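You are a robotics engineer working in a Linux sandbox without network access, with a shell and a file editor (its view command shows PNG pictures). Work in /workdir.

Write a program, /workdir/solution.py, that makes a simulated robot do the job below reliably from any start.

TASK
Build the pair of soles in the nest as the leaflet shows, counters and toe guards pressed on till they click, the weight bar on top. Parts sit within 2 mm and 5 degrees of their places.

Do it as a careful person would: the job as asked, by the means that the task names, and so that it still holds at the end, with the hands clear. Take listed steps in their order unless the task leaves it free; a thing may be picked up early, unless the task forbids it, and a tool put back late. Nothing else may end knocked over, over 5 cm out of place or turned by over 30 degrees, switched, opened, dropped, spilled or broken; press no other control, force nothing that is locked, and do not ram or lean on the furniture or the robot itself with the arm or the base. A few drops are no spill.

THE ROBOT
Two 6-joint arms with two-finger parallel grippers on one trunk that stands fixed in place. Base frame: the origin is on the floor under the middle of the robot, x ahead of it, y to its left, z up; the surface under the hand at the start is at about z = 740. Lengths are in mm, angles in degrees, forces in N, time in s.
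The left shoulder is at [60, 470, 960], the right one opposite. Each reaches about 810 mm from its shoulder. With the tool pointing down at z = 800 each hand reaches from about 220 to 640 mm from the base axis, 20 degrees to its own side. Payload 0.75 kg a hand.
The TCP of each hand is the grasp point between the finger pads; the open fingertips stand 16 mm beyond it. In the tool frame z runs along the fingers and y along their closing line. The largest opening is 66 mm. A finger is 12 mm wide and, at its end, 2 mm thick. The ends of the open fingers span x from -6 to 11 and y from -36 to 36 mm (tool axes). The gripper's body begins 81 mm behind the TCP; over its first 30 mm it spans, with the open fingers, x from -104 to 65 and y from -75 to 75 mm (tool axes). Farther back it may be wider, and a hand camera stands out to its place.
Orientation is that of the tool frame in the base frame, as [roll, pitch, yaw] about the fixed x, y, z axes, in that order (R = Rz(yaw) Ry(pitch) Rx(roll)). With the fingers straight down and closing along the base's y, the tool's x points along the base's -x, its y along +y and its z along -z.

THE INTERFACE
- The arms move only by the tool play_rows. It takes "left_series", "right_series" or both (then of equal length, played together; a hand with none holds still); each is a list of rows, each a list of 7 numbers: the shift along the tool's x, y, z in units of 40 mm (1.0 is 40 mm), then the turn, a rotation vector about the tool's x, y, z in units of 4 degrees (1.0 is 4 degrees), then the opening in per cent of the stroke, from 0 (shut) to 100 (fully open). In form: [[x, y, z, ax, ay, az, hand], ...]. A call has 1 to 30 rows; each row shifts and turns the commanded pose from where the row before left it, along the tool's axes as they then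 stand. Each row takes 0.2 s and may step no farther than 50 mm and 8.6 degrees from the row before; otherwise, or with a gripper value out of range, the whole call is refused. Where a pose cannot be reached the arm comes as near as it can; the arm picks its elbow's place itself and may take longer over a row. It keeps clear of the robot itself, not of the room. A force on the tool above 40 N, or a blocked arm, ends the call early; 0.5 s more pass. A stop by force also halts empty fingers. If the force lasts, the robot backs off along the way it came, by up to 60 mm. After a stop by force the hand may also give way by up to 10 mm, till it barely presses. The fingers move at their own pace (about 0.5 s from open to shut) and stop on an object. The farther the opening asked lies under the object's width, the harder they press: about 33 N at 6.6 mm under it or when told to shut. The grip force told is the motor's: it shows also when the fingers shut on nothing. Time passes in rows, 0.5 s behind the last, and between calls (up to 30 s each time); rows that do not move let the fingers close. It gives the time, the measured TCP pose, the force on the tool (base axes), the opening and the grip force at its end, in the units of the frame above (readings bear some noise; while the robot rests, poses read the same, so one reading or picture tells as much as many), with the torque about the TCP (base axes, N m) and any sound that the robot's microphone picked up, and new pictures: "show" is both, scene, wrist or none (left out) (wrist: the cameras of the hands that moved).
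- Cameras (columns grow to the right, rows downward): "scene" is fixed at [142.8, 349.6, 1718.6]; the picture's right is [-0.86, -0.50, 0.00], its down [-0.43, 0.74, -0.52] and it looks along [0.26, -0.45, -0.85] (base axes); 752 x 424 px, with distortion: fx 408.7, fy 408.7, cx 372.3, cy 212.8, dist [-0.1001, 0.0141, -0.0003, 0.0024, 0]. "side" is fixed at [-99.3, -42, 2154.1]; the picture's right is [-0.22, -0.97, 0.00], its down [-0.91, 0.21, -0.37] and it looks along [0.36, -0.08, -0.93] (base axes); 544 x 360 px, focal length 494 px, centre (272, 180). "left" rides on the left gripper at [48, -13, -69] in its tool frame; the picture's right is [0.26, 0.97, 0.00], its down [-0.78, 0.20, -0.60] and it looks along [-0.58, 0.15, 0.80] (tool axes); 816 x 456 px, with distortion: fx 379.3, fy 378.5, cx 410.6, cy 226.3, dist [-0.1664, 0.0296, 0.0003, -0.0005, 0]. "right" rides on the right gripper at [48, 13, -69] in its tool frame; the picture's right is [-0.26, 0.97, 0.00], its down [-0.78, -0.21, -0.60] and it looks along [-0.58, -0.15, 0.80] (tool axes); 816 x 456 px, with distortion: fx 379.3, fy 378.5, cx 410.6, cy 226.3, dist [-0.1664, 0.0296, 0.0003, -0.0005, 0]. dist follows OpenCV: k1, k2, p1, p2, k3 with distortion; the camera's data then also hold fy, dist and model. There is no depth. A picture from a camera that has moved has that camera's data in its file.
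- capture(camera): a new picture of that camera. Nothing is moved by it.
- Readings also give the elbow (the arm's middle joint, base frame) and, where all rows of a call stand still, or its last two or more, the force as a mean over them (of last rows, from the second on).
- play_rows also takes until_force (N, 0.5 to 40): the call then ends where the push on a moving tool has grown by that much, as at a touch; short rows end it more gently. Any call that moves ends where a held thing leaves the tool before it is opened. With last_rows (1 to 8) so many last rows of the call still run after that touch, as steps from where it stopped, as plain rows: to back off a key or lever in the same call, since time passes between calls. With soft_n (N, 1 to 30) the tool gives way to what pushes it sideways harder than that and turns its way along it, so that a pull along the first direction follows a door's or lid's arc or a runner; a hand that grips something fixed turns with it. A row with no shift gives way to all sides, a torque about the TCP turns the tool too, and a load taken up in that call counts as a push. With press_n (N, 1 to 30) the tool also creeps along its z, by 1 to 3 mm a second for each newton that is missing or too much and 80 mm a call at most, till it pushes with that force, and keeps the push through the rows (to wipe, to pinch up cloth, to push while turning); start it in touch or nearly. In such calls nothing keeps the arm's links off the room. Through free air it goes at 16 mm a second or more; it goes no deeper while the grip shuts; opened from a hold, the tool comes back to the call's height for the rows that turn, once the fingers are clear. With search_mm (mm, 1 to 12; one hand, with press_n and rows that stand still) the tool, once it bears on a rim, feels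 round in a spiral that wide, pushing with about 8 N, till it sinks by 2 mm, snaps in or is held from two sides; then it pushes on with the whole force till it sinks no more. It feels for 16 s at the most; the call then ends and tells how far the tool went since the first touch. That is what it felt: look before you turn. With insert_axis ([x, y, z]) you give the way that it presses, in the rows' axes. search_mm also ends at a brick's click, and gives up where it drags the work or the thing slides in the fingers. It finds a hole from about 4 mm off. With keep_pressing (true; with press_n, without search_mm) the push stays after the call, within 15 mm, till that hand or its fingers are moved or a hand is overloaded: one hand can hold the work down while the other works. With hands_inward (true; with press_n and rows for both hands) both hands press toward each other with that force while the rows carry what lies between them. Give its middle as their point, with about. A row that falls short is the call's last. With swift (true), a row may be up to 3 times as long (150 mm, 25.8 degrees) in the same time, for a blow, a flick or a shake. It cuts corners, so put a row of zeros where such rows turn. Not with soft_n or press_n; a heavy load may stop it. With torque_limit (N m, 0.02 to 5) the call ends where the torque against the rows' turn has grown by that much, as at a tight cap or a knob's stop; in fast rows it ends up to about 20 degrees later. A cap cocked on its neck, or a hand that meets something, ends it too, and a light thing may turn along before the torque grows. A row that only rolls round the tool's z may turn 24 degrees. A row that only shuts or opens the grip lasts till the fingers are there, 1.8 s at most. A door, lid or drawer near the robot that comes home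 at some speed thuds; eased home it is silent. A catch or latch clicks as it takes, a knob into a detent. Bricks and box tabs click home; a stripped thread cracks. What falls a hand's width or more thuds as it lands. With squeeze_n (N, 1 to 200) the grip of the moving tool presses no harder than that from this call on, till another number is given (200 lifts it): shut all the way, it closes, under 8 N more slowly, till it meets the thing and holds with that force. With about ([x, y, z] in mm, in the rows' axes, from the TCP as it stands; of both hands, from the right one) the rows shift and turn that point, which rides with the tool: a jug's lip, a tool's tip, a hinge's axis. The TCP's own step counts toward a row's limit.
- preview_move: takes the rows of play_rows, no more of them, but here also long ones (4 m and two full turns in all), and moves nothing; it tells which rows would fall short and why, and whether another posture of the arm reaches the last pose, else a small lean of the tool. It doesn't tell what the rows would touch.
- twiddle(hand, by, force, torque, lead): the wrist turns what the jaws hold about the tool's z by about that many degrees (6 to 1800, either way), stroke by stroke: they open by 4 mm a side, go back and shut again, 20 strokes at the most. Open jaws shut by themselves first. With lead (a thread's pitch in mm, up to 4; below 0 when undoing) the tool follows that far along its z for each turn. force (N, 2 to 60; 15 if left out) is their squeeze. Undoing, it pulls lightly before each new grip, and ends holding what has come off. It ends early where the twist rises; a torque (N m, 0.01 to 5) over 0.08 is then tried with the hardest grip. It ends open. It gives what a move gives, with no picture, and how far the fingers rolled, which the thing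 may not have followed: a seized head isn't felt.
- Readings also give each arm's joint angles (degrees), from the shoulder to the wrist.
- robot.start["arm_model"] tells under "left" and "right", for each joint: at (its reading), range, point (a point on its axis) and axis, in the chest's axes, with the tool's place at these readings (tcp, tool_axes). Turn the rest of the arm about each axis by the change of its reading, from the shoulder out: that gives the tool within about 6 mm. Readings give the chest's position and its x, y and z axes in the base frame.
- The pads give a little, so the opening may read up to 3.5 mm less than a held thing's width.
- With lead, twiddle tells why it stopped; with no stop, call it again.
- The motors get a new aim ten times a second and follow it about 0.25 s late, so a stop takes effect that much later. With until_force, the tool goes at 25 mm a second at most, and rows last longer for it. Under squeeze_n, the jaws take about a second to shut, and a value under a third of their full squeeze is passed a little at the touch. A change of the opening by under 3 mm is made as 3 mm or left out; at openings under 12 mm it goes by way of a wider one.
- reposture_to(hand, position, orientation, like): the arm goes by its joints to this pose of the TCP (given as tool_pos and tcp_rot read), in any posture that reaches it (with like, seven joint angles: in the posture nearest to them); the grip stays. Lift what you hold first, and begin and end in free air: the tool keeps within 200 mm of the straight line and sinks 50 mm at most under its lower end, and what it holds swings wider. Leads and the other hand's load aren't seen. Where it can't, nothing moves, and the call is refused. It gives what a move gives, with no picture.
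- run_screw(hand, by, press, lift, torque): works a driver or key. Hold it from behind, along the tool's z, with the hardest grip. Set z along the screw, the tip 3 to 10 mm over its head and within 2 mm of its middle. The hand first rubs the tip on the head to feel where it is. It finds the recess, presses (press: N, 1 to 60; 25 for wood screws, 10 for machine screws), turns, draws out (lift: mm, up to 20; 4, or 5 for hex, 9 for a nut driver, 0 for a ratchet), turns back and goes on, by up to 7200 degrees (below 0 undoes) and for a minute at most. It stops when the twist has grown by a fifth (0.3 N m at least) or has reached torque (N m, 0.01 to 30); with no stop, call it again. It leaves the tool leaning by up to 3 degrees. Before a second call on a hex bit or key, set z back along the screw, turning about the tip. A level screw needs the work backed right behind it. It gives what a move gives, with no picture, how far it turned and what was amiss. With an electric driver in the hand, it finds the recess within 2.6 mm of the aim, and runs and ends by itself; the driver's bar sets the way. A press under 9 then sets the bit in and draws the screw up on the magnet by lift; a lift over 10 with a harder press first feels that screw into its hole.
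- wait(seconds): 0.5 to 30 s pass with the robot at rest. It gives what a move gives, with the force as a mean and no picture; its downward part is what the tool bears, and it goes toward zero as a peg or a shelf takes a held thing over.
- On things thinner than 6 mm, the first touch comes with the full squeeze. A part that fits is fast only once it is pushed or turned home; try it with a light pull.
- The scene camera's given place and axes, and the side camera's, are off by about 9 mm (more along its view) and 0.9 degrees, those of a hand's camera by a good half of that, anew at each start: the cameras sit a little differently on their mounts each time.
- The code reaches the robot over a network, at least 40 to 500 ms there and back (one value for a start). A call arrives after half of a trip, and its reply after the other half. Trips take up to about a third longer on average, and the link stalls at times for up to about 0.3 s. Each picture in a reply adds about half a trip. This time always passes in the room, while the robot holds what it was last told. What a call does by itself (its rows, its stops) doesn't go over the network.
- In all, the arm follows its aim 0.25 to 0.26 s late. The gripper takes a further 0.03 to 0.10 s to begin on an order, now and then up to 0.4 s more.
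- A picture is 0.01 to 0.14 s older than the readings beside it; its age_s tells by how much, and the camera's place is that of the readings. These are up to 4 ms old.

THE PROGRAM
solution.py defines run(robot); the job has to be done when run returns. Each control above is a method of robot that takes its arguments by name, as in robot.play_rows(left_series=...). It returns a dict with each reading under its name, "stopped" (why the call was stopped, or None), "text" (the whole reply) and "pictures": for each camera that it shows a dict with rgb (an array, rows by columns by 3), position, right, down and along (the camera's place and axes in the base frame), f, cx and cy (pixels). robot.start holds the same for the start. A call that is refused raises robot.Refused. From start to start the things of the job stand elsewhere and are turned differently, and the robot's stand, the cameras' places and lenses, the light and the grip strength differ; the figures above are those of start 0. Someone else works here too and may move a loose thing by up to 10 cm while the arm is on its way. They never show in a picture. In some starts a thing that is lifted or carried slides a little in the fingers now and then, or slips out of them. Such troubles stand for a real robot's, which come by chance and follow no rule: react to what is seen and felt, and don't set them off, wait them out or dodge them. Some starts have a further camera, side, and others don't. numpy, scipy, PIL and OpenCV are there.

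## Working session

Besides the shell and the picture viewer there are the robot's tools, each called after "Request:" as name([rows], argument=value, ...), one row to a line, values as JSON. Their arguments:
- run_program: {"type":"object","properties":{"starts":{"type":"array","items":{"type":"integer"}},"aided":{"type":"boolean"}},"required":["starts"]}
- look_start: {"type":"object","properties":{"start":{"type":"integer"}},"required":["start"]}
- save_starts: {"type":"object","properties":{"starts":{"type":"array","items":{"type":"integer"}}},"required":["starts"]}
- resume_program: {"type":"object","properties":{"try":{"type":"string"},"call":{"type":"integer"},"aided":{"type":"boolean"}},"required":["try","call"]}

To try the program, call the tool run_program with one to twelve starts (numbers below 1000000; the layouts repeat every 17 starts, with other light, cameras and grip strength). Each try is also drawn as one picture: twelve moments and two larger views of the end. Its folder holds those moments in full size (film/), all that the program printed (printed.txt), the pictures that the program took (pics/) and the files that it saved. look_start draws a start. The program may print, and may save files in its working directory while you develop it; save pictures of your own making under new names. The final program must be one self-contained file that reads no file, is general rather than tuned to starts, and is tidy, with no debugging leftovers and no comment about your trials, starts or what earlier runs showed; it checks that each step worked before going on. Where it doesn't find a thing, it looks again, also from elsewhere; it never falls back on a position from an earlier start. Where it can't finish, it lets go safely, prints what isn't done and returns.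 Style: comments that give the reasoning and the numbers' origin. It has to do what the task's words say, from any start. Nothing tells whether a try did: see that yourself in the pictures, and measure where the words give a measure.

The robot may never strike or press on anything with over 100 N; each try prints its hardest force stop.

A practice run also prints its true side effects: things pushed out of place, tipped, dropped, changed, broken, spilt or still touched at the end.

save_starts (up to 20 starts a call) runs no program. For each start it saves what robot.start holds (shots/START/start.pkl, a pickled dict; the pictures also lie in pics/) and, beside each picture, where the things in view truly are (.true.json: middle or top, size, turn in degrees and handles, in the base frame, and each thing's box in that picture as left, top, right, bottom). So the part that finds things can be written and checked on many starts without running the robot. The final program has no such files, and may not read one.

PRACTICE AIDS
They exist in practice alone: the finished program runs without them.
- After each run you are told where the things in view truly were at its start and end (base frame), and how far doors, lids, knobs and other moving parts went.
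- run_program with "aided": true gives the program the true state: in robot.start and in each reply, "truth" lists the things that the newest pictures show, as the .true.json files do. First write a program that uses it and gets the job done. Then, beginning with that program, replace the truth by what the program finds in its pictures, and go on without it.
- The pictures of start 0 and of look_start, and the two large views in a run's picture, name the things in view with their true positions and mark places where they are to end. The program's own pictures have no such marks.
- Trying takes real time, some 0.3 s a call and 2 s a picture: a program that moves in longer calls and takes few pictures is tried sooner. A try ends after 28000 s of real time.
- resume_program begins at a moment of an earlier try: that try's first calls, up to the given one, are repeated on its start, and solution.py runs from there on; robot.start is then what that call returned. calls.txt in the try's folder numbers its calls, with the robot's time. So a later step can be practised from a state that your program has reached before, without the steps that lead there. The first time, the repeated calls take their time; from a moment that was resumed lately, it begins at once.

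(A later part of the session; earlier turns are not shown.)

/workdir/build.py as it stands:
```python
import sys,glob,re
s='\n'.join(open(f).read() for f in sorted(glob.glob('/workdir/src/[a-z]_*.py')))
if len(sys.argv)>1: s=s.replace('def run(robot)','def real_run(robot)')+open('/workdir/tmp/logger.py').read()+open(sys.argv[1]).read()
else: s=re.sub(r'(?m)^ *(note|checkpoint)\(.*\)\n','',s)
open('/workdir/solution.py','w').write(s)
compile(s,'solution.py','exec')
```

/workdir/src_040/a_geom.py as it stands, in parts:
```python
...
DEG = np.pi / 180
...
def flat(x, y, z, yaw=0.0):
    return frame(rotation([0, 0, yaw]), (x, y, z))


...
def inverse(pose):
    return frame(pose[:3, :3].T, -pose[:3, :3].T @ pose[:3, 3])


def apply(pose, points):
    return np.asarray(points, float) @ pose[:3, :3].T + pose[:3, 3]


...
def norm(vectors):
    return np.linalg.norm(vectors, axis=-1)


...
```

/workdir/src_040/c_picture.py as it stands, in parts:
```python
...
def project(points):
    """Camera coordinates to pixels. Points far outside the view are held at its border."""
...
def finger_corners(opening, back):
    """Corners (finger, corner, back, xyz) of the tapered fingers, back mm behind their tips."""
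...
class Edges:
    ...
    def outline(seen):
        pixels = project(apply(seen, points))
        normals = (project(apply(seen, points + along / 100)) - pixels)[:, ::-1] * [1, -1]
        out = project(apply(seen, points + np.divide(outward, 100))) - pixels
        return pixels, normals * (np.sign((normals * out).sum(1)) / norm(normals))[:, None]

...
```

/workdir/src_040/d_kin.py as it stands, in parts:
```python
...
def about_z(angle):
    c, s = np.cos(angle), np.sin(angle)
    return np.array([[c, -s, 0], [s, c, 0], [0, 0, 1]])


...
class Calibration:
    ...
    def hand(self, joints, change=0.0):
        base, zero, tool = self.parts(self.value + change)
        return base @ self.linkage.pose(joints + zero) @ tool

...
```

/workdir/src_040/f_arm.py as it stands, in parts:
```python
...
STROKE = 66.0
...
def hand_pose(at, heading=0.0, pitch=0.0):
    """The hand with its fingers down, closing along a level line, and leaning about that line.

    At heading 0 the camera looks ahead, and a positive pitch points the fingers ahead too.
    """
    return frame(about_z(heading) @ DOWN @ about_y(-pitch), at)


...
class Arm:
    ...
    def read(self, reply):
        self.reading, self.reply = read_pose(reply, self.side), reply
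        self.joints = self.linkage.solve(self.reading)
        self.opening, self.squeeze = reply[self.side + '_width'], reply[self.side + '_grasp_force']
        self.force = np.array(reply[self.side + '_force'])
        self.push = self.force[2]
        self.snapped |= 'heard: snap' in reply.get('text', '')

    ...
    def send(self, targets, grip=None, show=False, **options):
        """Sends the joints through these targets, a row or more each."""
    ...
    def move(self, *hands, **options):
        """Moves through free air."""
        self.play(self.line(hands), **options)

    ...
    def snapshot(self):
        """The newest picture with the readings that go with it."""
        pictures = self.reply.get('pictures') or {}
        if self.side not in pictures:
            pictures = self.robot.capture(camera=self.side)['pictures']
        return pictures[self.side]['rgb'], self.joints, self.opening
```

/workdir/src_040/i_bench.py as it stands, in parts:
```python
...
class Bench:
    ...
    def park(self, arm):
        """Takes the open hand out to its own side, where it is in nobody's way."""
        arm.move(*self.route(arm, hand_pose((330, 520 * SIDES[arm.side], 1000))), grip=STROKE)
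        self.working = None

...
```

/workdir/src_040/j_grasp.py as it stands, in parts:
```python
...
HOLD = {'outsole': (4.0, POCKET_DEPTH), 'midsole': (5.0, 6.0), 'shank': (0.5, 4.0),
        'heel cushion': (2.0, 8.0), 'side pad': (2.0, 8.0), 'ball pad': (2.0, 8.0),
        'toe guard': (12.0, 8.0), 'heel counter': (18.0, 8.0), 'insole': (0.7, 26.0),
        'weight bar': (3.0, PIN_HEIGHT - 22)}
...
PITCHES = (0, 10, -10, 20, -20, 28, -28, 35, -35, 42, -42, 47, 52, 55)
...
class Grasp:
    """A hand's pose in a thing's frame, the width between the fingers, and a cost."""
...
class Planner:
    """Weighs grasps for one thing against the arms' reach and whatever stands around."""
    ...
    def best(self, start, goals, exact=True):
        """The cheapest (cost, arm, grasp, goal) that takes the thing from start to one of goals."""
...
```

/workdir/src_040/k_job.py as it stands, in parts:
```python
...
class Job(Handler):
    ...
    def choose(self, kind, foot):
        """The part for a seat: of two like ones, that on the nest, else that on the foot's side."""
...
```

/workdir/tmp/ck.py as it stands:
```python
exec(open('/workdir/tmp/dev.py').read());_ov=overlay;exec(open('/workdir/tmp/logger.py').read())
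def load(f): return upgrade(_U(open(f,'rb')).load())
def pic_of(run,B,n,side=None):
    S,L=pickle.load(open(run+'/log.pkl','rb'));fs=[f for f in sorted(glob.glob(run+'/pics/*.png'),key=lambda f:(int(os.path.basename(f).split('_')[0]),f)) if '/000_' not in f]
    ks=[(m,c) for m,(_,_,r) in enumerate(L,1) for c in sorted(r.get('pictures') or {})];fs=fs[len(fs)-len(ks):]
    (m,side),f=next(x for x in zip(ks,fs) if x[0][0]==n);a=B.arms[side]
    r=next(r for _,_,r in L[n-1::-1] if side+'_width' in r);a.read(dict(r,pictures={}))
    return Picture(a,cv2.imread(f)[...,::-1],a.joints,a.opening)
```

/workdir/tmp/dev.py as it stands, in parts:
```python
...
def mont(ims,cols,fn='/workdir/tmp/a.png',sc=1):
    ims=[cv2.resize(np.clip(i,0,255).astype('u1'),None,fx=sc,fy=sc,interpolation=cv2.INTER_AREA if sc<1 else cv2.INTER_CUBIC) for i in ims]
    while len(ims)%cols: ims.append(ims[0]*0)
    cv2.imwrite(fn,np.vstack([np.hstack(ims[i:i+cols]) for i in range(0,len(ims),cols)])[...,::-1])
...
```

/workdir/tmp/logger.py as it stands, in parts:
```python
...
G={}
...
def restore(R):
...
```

```bash
cd /workdir && ls runs/040_start66/film runs/040_start61/pics | head -30; cat > tmp/r2.py <<'EOF'
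exec(open('/workdir/tmp/ck.py').read())
ims=[]
for st in (61,62,63,64,65,67):
    im=cv2.imread('runs/040_start%d/pics/000_scene.png'%st)
    ims.append(im[40:300,280:560,::-1])
mont(ims,3,sc=2)
EOF
python tmp/r2.py
```

```text
runs/040_start61/pics:
000_left.json
000_left.png
000_right.json
000_right.png
000_scene.json
000_scene.png
000_side.json
000_side.png
004_left.json
004_left.png
005_left.json
005_left.png
007_left.json
007_left.png
008_left.json
008_left.png
010_left.json
010_left.png
011_left.json
011_left.png
013_left.json
013_left.png
014_left.json
014_left.png
016_left.json
016_left.png
017_left.json
017_left.png
019_left.json
```

View /workdir/tmp/a.png

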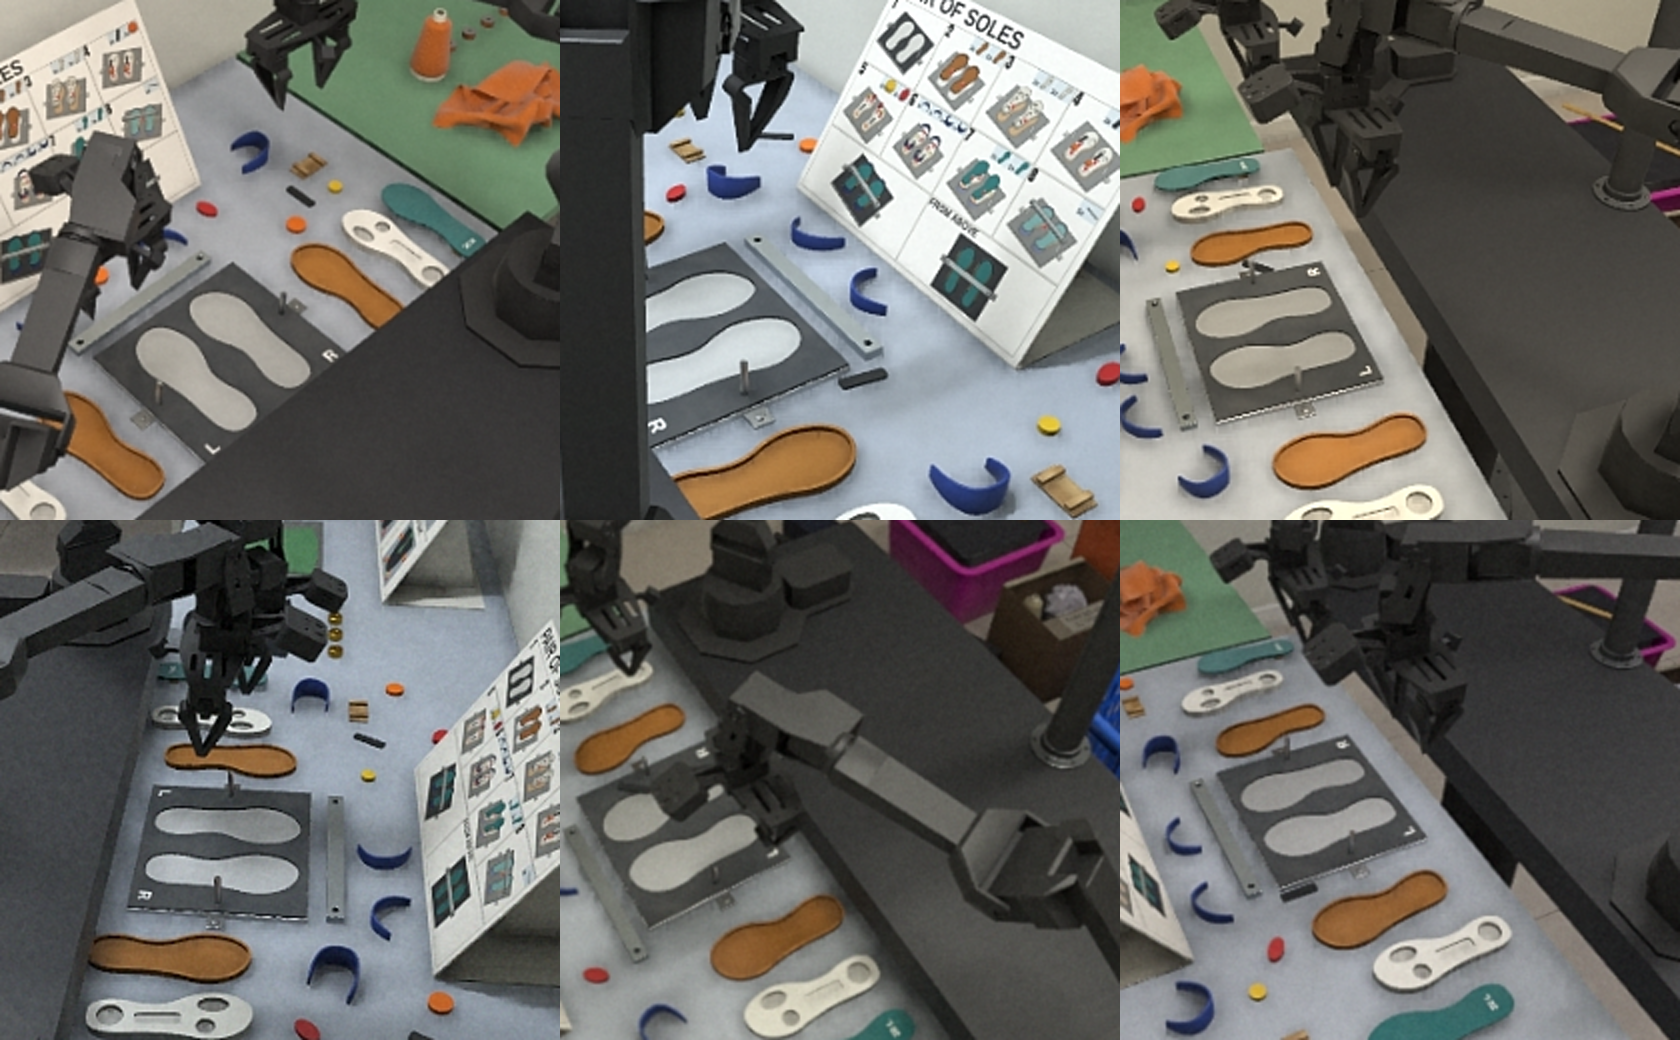

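```bash
cd /workdir && cat > tmp/x12.py <<'EOF'
def main(robot):
    job=G['job']=restore(robot)
    L,R=job.arms['left'],job.arms['right']
    out=[]
    def snap(tag):
        L.send([L.sent],show=True)
        rgb=L.snapshot()[0];out.append((rgb,L.hand@L.mount,R.hand,R.opening))
    job.park(L);job.park(R)
    R.move(hand_pose((400,-130,900),0,0),grip=STROKE)
    look=lambda at,h,p:hand_pose(at,h*DEG,p*DEG)
    L.move(look((400,150,1060),-90,20));snap('a')
    R.move(hand_pose((400,-130,900),90*DEG,0));snap('b')
    R.move(hand_pose((400,-130,900),90*DEG,45*DEG));snap('c')
    R.move(hand_pose((400,-130,900),45*DEG,0));snap('d')
    R.move(hand_pose((400,-130,980),0,0));snap('e')
    R.move(hand_pose((400,-130,980),90*DEG,20*DEG));snap('f')
    pickle.dump(out,open('body.pkl','wb'))
EOF
python build.py tmp/x12.py
```

```text
(no output)
```

Request:
resume_program(try="039_start49", call=159, aided=false)

```text
start 49: the program ran to its end; ended at 528 s after 15 calls; force stops 0; side effects: none; picture: runs/042_start49/film.png
truly, at the start (base frame, mm): left outsole middle [360.0, 116.0, 745.0], turned -94.0 degrees; left midsole middle [293.0, 215.0, 747.0], turned -90.0 degrees; heel cushion middle [480.0, 339.0, 744.0], turned -153.0 degrees; ball pad middle [551.0, 341.0, 744.0], turned 47.0 degrees; side pad middle [610.0, 213.0, 744.0], turned -52.0 degrees; shank middle [442.0, 74.0, 750.0], turned -149.0 degrees; left insole middle [285.0, 328.0, 752.0], turned -82.0 degrees; right outsole middle [298.0, -316.0, 745.0], turned -102.0 degrees; right midsole middle [298.0, -428.0, 747.0], turned -88.0 degrees; heel cushion middle [593.0, -364.0, 744.0], turned -48.0 degrees; ball pad middle [586.0, -519.0, 744.0], turned 43.0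 degrees; side pad middle [621.0, -463.0, 744.0], turned -105.0 degrees; shank middle [409.0, -191.0, 754.0], turned 66.0 degrees; right insole middle [276.0, -518.0, 752.0], turned -90.0 degrees; weight bar middle [470.0, -105.0, 746.0], turned -90.0 degrees; left heel counter middle [533.0, 167.0, 757.0], turned -172.0 degrees
truly, at the end (base frame, mm): left outsole middle [320.0, -55.0, 753.0], turned -90.0 degrees; left midsole middle [320.0, -55.0, 759.0], turned -90.0 degrees; heel cushion middle [480.0, 339.0, 744.0], turned -153.0 degrees; ball pad middle [551.0, 341.0, 744.0], turned 47.0 degrees; side pad middle [610.0, 213.0, 744.0], turned -52.0 degrees; shank middle [398.0, 279.0, 742.0], turned 179.0 degrees; left insole middle [285.0, 328.0, 752.0], turned -82.0 degrees; right outsole middle [320.0, -156.0, 753.0], turned -90.0 degrees; right midsole middle [320.0, -156.0, 759.0], turned -90.0 degrees; heel cushion middle [593.0, -364.0, 744.0], turned -48.0 degrees; ball pad middle [586.0, -519.0, 744.0], turned 43.0 degrees; side pad middle [621.0, -463.0, 744.0], turned -105.0 degrees; shank middle [421.0, -282.0, 742.0], turned 45.0 degrees; right insole middle [276.0, -518.0, 752.0], turned -90.0 degrees; weight bar middle [470.0, -105.0, 746.0], turned -90.0 degrees; left heel counter middle [533.0, 167.0, 757.0], turned -172.0 degrees
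```

```bash
cd /workdir && cat runs/042_start49/out.txt | tail -5; cat > tmp/r3.py <<'EOF'
exec(open('/workdir/tmp/ck.py').read())
out=pickle.load(open('runs/042_start49/body.pkl','rb'))
boxes=[((-32,32),(-75,75),(-111,-81)),((-104,-32),(-30,30),(-135,-81)),((-45,45),(-45,45),(-200,-140))]
ims=[]
for rgb,cam,hand,op in out:
    im=(np.sqrt(rgb/255)*255).astype('u1').copy()
    for b,col in zip(boxes,((255,0,0),(0,255,0),(0,128,255))):
        c=np.array(list(itertools.product(*b)),float)
        for i,j in itertools.combinations(range(8),2):
            if (c[i]!=c[j]).sum()==1:
                p=project(apply(inverse(cam)@hand,np.linspace(c[i],c[j],10)));cv2.polylines(im,[np.rint(p).astype('i4')],False,col,1)
    for p in project(apply(inverse(cam)@hand,finger_corners(op,[0,30,60]).reshape(-1,3))): cv2.circle(im,tuple(np.rint(p).astype(int)),1,(255,255,0),-1)
    ims.append(im[::-1,::-1])
mont(ims,2)
EOF
python tmp/r3.py
```

```text
restoring ['/workdir/runs/039_start49/ck/0159_488.5.pkl'] /workdir/runs/042_start49
cpu 0.22779756499999992 sim 527.3
```

View /workdir/tmp/a.png

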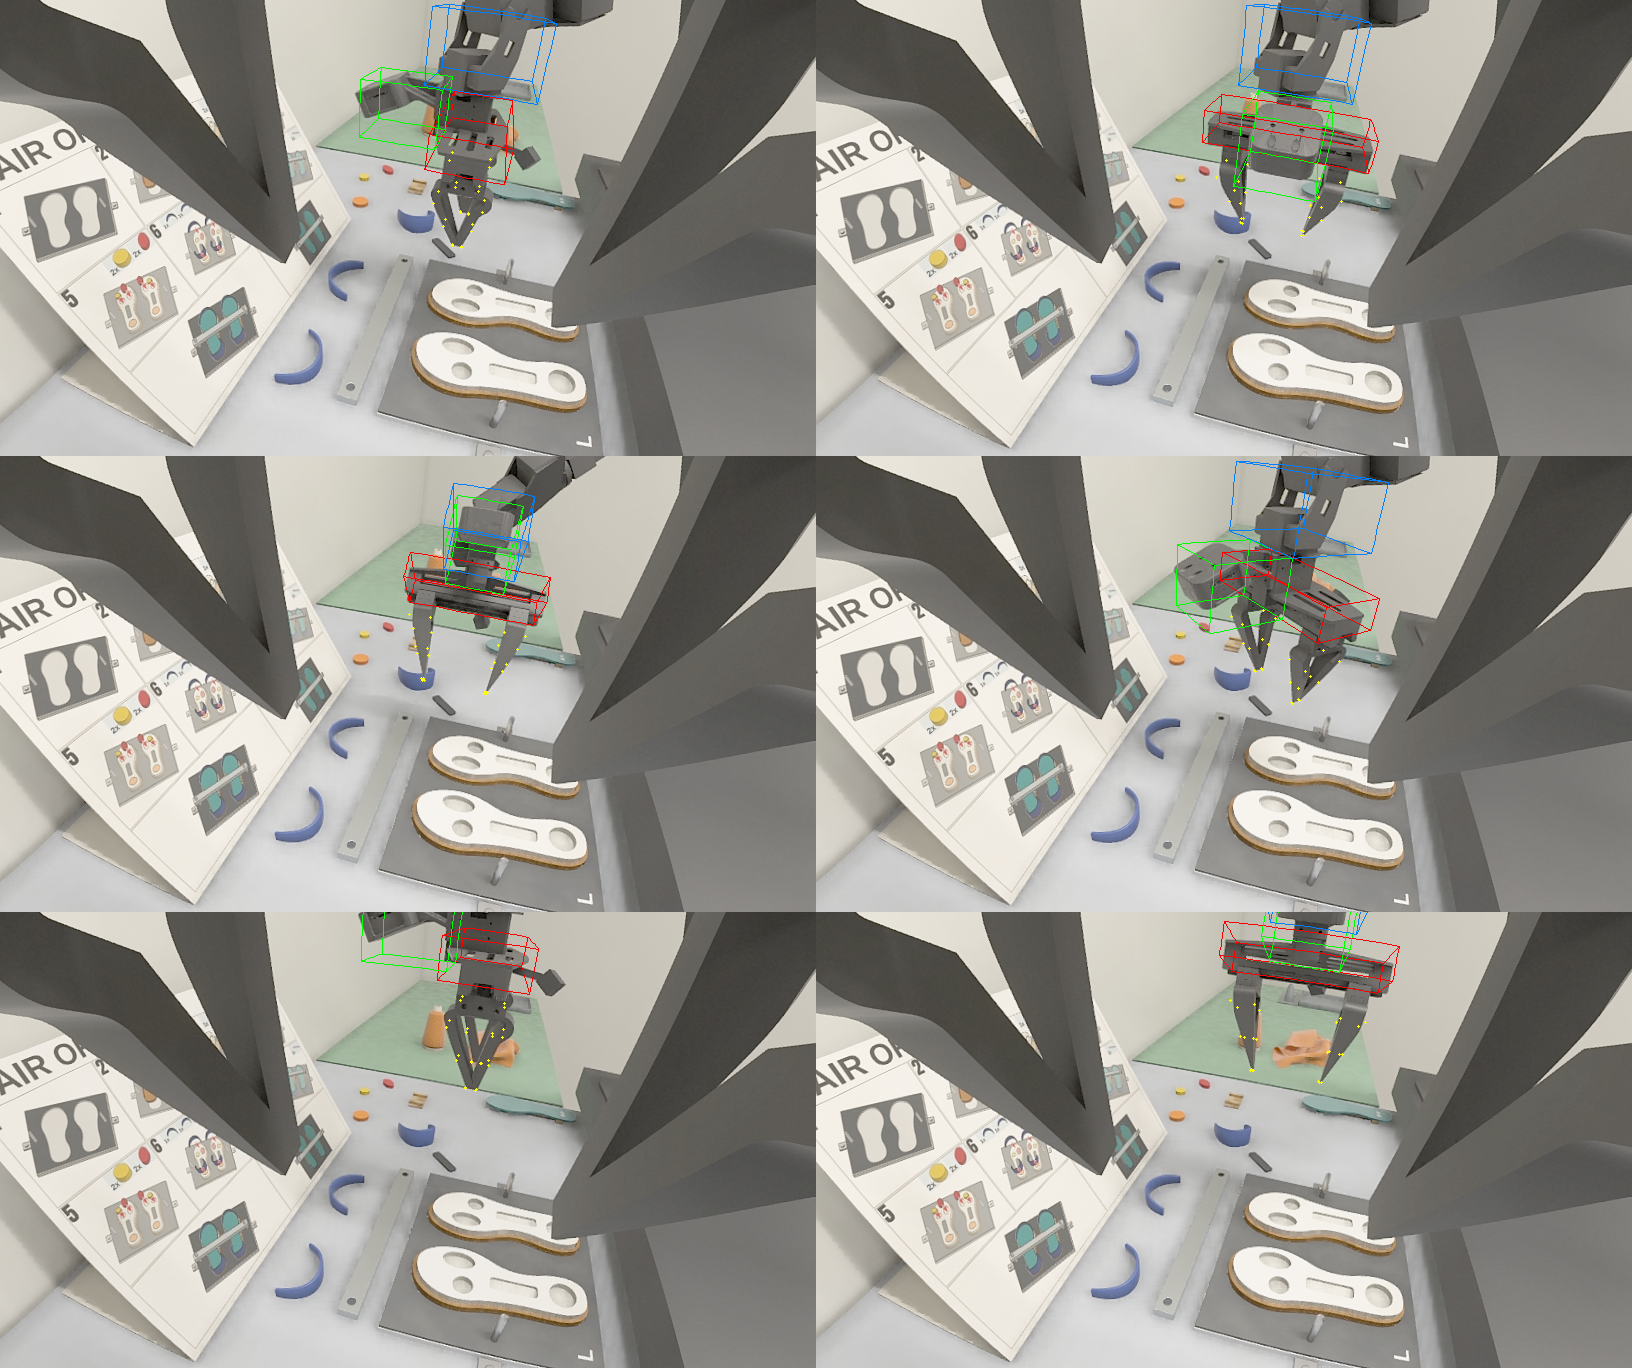

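```bash
cd /workdir && cat > tmp/mc3.py <<'EOF'
exec(open('/workdir/tmp/ck.py').read())
def note(*a,**k): pass
C=[c for k in (0,1) for c in pickle.load(open('tmp/mc1_%d.pkl'%k,'rb'))]
C=[c for c in C if c[-1]==np.inf]+[(15,'runs/039_start49/ck/0239_701.6.pkl',('side pad','left'),flat(678,147,740),np.inf)]
BODY=np.vstack([np.mgrid[-32:34:3j,-75:75:7j,-111:-78:2j].reshape(3,-1).T,np.mgrid[-108:-56:3j,-30:30:3j,-138:-84:3j].reshape(3,-1).T,np.mgrid[-45:45:3j, -45:45:3j, -200:-140:3j].reshape(3, -1).T,[(x, y, z) for x, z in ((65, -56), (32, -81)) for y in (-35, 0, 35)]])
def fine(t,off=False):
    a,b=t.shape.outline[:,:2].max(0);z=HOLD[t.kind][0];out=[]
    pts=[(0,0)]+[(s*(a-b),0) for s in (-1,1) if a>b+2]+[(0,s*(b-a)*u) for s in (-1,1) for u in (.4,.8) if b>a+2]
    base=np.pi/2*(b>a+2);m=2*min(a,b)
    for p in pts:
        for h in (range(0,180,10) if abs(a-b)<2 else range(-40,41,10) if t.kind!='weight bar' else (0,)):
            for lee in (11,6):
                lee+=abs(h)/3*(abs(a-b)>2)
                for s in ((-1,0,1) if off else (0,)):
                    d=s*(66-m-lee)/2
                    out+=[Grasp(np.r_[p,z]+d*about_z(base+h*DEG)[:,1],base+h*DEG+fl,pi*DEG,t.shape.height,m,0,66 if s else lee) for fl in (0,np.pi) for pi in PITCHES]
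    return out
def offset(t): return fine(t,True)
for lay,f,k,p,_ in C[int(sys.argv[1])::2]:
    J=load(f);t=J.choose(*k)
    r=[]
    for w in (grasps,fine,offset):
        P=Planner(J,t,w(t));c,arm,g,_=P.best(p,[p],exact=False);r+=[w.__name__,round(c,1)]
    print(lay,k,p[:2,3].round(),*r,flush=True)
EOF
export OMP_NUM_THREADS=1 OPENBLAS_NUM_THREADS=1; python tmp/mc3.py 0 > tmp/mc3_0.txt 2>&1 & timeout 560 python tmp/mc3.py 1 > tmp/mc3_1.txt 2>&1; wait; sort -n tmp/mc3_?.txt
```

```text
0 ('weight bar', None) [ 598. -163.] grasps inf fine inf offset 16.7
1 ('ball pad', 'right') [ 696. -382.] grasps 15.2 fine inf offset inf
2 ('heel cushion', 'right') [ 632. -346.] grasps inf fine 34.8 offset 1.5
4 ('outsole', 'right') [ 343. -248.] grasps inf fine 0.0 offset 0.0
4 ('side pad', 'right') [ 481. -268.] grasps inf fine inf offset 0.0
4 ('weight bar', None) [560.  -8.] grasps inf fine inf offset 21.1
5 ('ball pad', 'left') [712. 150.] grasps inf fine 20.3 offset 20.0
5 ('ball pad', 'left') [732. 160.] grasps inf fine inf offset inf
6 ('side pad', 'left') [655. 233.] grasps inf fine 18.7 offset 18.7
6 ('weight bar', None) [537.  38.] grasps 35.6 fine 17.8 offset 12.8
7 ('side pad', 'left') [216. 508.] grasps inf fine inf offset 11.0
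7 ('weight bar', None) [570. -86.] grasps inf fine 27.8 offset 19.6
7 ('weight bar', None) [579. -64.] grasps inf fine 22.3 offset 16.2
7 ('weight bar', None) [586.   7.] grasps inf fine 47.3 offset 25.9
7 ('weight bar', None) [608. -29.] grasps inf fine inf offset 31.7
7 ('weight bar', None) [617. -34.] grasps inf fine inf offset inf
8 ('heel cushion', 'right') [ 705. -309.] grasps 21.9 fine 18.3 offset 18.3
8 ('side pad', 'left') [673. 195.] grasps 13.5 fine 13.5 offset 13.5
8 ('side pad', 'left') [699. 228.] grasps 17.2 fine 17.2 offset 14.0
9 ('heel cushion', 'left') [744. 168.] grasps inf fine inf offset inf
9 ('heel cushion', 'left') [757. 196.] grasps inf fine inf offset inf
10 ('ball pad', 'left') [586. 177.] grasps inf fine 17.1 offset 2.0
10 ('shank', 'left') [675.  89.] grasps inf fine 18.0 offset 18.0
10 ('shank', 'left') [686.  86.] grasps inf fine inf offset inf
10 ('shank', 'left') [686. 107.] grasps inf fine 21.6 offset 17.8
10 ('shank', 'left') [692. 127.] grasps 44.0 fine 17.5 offset 16.8
10 ('shank', 'left') [716. 108.] grasps inf fine inf offset inf
11 ('ball pad', 'right') [ 707. -321.] grasps 34.6 fine 12.2 offset 12.2
11 ('ball pad', 'right') [ 712. -304.] grasps inf fine inf offset inf
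11 ('ball pad', 'right') [ 721. -318.] grasps inf fine 17.3 offset 17.3
11 ('ball pad', 'right') [ 725. -330.] grasps 37.6 fine 14.9 offset 13.0
11 ('heel cushion', 'left') [739. 189.] grasps inf fine inf offset inf
12 ('shank', 'left') [703. 289.] grasps inf fine inf offset inf
12 ('weight bar', None) [545. -15.] grasps 51.0 fine 15.5 offset 15.5
12 ('weight bar', None) [571. -30.] grasps inf fine 19.9 offset 18.9
12 ('weight bar', None) [583.  31.] grasps inf fine 18.2 offset 13.8
12 ('weight bar', None) [587. -12.] grasps inf fine 21.9 offset 17.6
12 ('weight bar', None) [590.  21.] grasps inf fine 21.9 offset 16.8
12 ('weight bar', None) [610.  43.] grasps inf fine 32.6 offset 22.5
13 ('weight bar', None) [544. -59.] grasps 35.1 fine 21.5 offset 11.5
14 ('weight bar', None) [ 450. -104.] grasps inf fine 6.7 offset 5.4
15 ('side pad', 'left') [678. 147.] grasps inf fine 23.1 offset 23.1
16 ('shank', 'right') [ 720. -268.] grasps inf fine 17.8 offset 15.3
16 ('weight bar', None) [566.  44.] grasps inf fine 27.5 offset 18.5
16 ('weight bar', None) [568.  30.] grasps inf fine 21.4 offset 17.7
16 ('weight bar', None) [571. 114.] grasps 51.6 fine 29.0 offset 17.8
16 ('weight bar', None) [574. -11.] grasps inf fine 25.6 offset 20.3
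```

```bash
cd /workdir && for f in runs/039_*/out.txt; do echo "== $f"; python - $f <<'EOF'
import sys,re,numpy as np
for l in open(sys.argv[1]):
    if ' drift' in l or 'FINAL' in l:
        v=np.array([[float(x) for x in m.split()] for m in re.findall(r'\[([^\]]*)\]',l)]);n=np.linalg.norm(v,axis=1)
        print(l.split()[2][0]+l.split()[3][0],'%.1f@%d'%(n.max(),n.argmax()),end='; ')
    if ' plan' in l: print('plan',l.split()[-1],end='; ')
print()
EOF
done
```

```text
== runs/039_start49/out.txt
dl 2.1@3; plan 0.67; dl 1.1@4; dr 2.6@3; plan 0.8; dr 1.0@4; Fl 1.3@4; Fr 1.0@3; 
== runs/039_start50/out.txt
dl 1.1@3; dr 1.6@4; plan 0.73; dr 1.3@4; Fl 1.7@3; Fr 2.0@4; 
== runs/039_start51/out.txt
dl 1.6@3; plan 0.98; dl 1.5@5; plan 1.0; dl 1.4@5; dr 1.8@4; plan 0.91; dr 1.0@4; Fl 1.3@5; Fr 1.1@4; 
== runs/039_start52/out.txt
Fl 0.7@1; Fr 0.8@1; 
== runs/039_start53/out.txt
dl 0.9@3; dr 1.6@4; plan 0.87; dr 1.2@8; Fl 1.1@3; Fr 1.4@7; 
== runs/039_start54/out.txt
dl 2.0@3; plan 0.79; dl 1.4@3; plan 0.8; dl 1.1@3; dr 1.6@4; plan 0.63; dr 0.9@7; Fl 1.2@0; Fr 0.9@0; 
== runs/039_start55/out.txt
dl 2.4@3; plan 1.01; dl 1.3@3; dr 1.6@4; plan 0.49; dr 0.8@4; Fl 1.6@3; Fr 0.8@4; 
== runs/039_start56/out.txt
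dl 1.5@3; plan 0.64; dl 1.4@7; dr 2.1@3; plan 1.12; dr 1.6@3; plan 0.61; dr 1.0@7; Fl 1.3@7; Fr 0.7@5; 
== runs/039_start57/out.txt
dl 1.2@6; dr 1.8@3; plan 0.77; dr 0.9@4; Fl 1.1@6; Fr 0.9@4; 
== runs/039_start58/out.txt
dl 2.1@5; plan 1.06; dl 1.3@5; dr 2.1@5; plan 0.62; dr 0.8@0; Fl 1.4@5; Fr 0.8@3; 
== runs/039_start59/out.txt
dl 1.5@3; plan 0.49; dl 0.9@4; dr 2.4@4; plan 1.44; dr 2.1@4; plan 1.0; dr 1.0@3; Fl 1.0@1; Fr 1.5@3; 
== runs/039_start60/out.txt
dl 1.5@4; plan 1.06; dl 1.1@3; dr 2.0@3; plan 0.92; dr 0.9@3; Fl 1.3@3; Fr 1.2@3; 
```

```bash
cd /workdir && tail -42 runs/039_start50/out.txt | cut -c1-200; echo; tail -24 runs/039_start59/out.txt | cut -c1-200
```

```text
 576  1247  view (79, 87) [ 0.37  0.04  0.    0.   -0.    0.02] [519.19  45.67 739.51]
 577  1250  view (35, 44) [-0.01  0.06  0.    0.   -0.    0.29] [519.18  45.73 739.52]
 577  1250    servo [0.67 0.59] 0.92 -2.38 0.19
 578  1252    servo [0.68 1.3 ] 1.56 -0.31 0.01
 580  1255    dip -2.07 0.3
 581  1256  grip 21.8 22.0 32.8 [-0.41 -0.33 -1.62] 1.7
 581  1256   slide [  0. 200.   2.] 592.05 490.31
 583  1265   lifted [518.51 244.65 828.59] [ 0.07 -1.64  0.17  0.03  0.12 -0.4 ] [-0.02 -1.8   0.66 -0.35 -0.59 -0.17] [6.0, -2.3, -5.5]
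 584  1268  held (19, 19) [-0.73  0.   -0.56 -1.65  0.72 -0.58] 21.8 [ 0.27 -0.14  0.05  0.07 -0.02  0.13]
 584  1268    servo [ 0.69 -3.92] 4.36 10.31 8.49
 585  1271    servo [ 0.88 -1.75] 2.15 1.74 0.95
 586  1272    servo [-0.29  0.69] 1.14 1.34 3.76
 587  1274    servo [0.1  0.47] 0.92 1.21 3.74
 588  1275    servo [-0.44 -0.52] 1.24 1.59 2.21
 589  1277    servo [-0.91  0.15] 1.06 1.26 3.27
 590  1278    servo [-0.09  1.57] 1.62 1.0 4.52
 591  1280    servo [ 1.71 -0.9 ] 2.34 1.29 0.46
 592  1282    servo [ 0.94 -0.63] 1.44 1.0 0.95
 593  1283    servo [-0.8   1.38] 1.77 0.83 3.21
 594  1285    servo [-0.21  0.  ] 0.85 0.66 1.77
 595  1285  held (21, 21) [ 0.02  0.   -0.23 -0.05  0.55  0.11] 21.8 [ 0.26 -0.   -0.25  0.04 -0.    0.13]
 595  1285    servo [-0.35 -0.26] 1.14 0.71 1.69
 596  1287    servo [-0.29 -0.25] 0.73 0.75 1.85
 597  1287  held (22, 22) [ 0.04 -0.   -0.29  0.56  0.71  0.28] 21.8 [ 0.17  0.02 -0.15  0.06 -0.03  0.09]
 597  1287    servo [-0.3  -0.23] 0.5 0.94 0.76
 598  1288    dip 5.04 -2.2
 599  1290    dip 2.4 -1.1
 600  1291    dip 0.17 -2.1
 601  1293  held (19, 22) [-0.04  0.02 -0.26 -1.43  0.63 -0.16] 21.8 [ 0.09 -0.12 -0.09  0.05 -0.05  0.07]
 601  1293   down [1.14 5.38] -0.9 [-0.26  0.    2.32 -1.35  0.65 -0.41]
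 602  1295    dip 1.78 -2.4
 603  1296    dip 1.37 -1.4
 604  1297    dip 1.41 1.0
 605  1298    dip 1.3 3.3
 606  1300    dip 1.31 1.4
 606  1300   let go [1.64 4.58] [-0.42 -0.66  0.99 -1.57  0.83 -0.5 ]
 610  1310   after (226, 233) [0.52 0.38] [-0.1  -0.12 -0.79 -0.47  0.74 -0.18] [369.07  44.78 769.23]
 610  1310 RESULT weight bar None True
 611  1314 END None []
 611  1314 FINAL left [ 0.3 -0.2] [0.5 0.2] [0.7 1.1] [0.4 1.7] [0.9 0.1] [ 0.2 -0.2] [ 0.2 -1. ] [-0.2  1.1] [0.3 0.9]
 611  1314 FINAL right [-0.5  0.4] [-0.6  0.6] [-0.8  0. ] [-0.8  0.5] [-1.   1.7] [-1.2  1.3] [-0.6  0.5] [-0.7  0. ] [-1.6  0.3]
cpu 197.363542871 sim 1314.2

 577  1345    servo [1.67 0.79] 1.88 1.6 0.22
 578  1347    servo [-0.56 -0.08] 0.61 1.13 1.33
 579  1347  held (26, 26) [ 0.09 -0.    0.03 -0.54  0.    0.05] 21.8 [ 0.25  0.02 -0.19 -0.11 -0.02 -0.03]
 579  1347    servo [-0.58  0.37] 0.99 1.26 1.4
 580  1349    servo [-0.35  0.52] 0.87 1.38 1.35
 581  1351    servo [-1.12  0.76] 1.79 1.04 1.84
 582  1352    servo [ 0.43 -0.96] 1.06 2.45 0.17
 583  1354    servo [0.34 0.38] 0.87 1.07 1.9
 584  1356    servo [-1.02  0.52] 1.25 1.19 1.48
 585  1358    servo [-0.35  0.64] 0.85 1.36 0.95
 586  1358  held (25, 25) [-0.01  0.   -0.03 -0.07  0.03 -0.02] 21.8 [ 0.12 -0.04 -0.03 -0.07 -0.04 -0.03]
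 586  1358    servo [-0.43  0.48] 0.8 1.32 0.76
 587  1360    dip 2.82 -4.1
 588  1361    dip -0.14 -4.6
 589  1363  held (23, 25) [ 0.08 -0.01  0.14 -0.73 -0.11 -0.03] 21.8 [ 0.1   0.17 -0.15  0.02  0.04  0.04]
 589  1363   down [1.66 2.4 ] -2.9 [ 0.27  1.22  1.34 -0.48 -0.11  0.35]
 590  1365    dip -0.59 -3.6
 590  1365   let go [1.31 1.06] [ 0.05  1.24 -0.45 -0.67 -0.22  0.11]
 594  1376   after (242, 253) [ 0.14 -0.17] [-0.1  -0.09 -0.5  -0.06 -1.04 -0.01] [316.51 -55.02 769.59]
 594  1376 RESULT weight bar None True
 595  1380 END None []
 595  1380 FINAL left [ 0.3 -0.5] [-0.4 -0.9] [-0.6 -0.5] [-0.6 -0.7] [-0.7  0.1] [-0.4 -0.6] [ 0.3 -0.3] [-0.  0.] [-0.5 -0.6]
 595  1380 FINAL right [-0.2 -0.7] [ 0.1 -0.5] [ 0.1 -1.1] [ 0.4 -1.4] [0.8 0.1] [0.2 0. ] [-0.5 -0.9] [-0.5 -0.5] [-0.3 -0.6]
cpu 211.586319549 sim 1380.4
```

```bash
cd /workdir && python build.py && md5sum solution.py tmp/solution_040.py && wc -l solution.py src/* && diff -r src src_040 && echo same
```

```text
543a088e9dc9373acc58a0b8ad47e9b1  solution.py
543a088e9dc9373acc58a0b8ad47e9b1  tmp/solution_040.py
  2536 solution.py
    97 src/a_geom.py
   202 src/b_shapes.py
   288 src/c_picture.py
    96 src/d_kin.py
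   175 src/e_map.py
   293 src/f_arm.py
   235 src/g_find.py
    92 src/h_room.py
   304 src/i_bench.py
   284 src/j_grasp.py
   485 src/k_job.py
  5087 total
same
```

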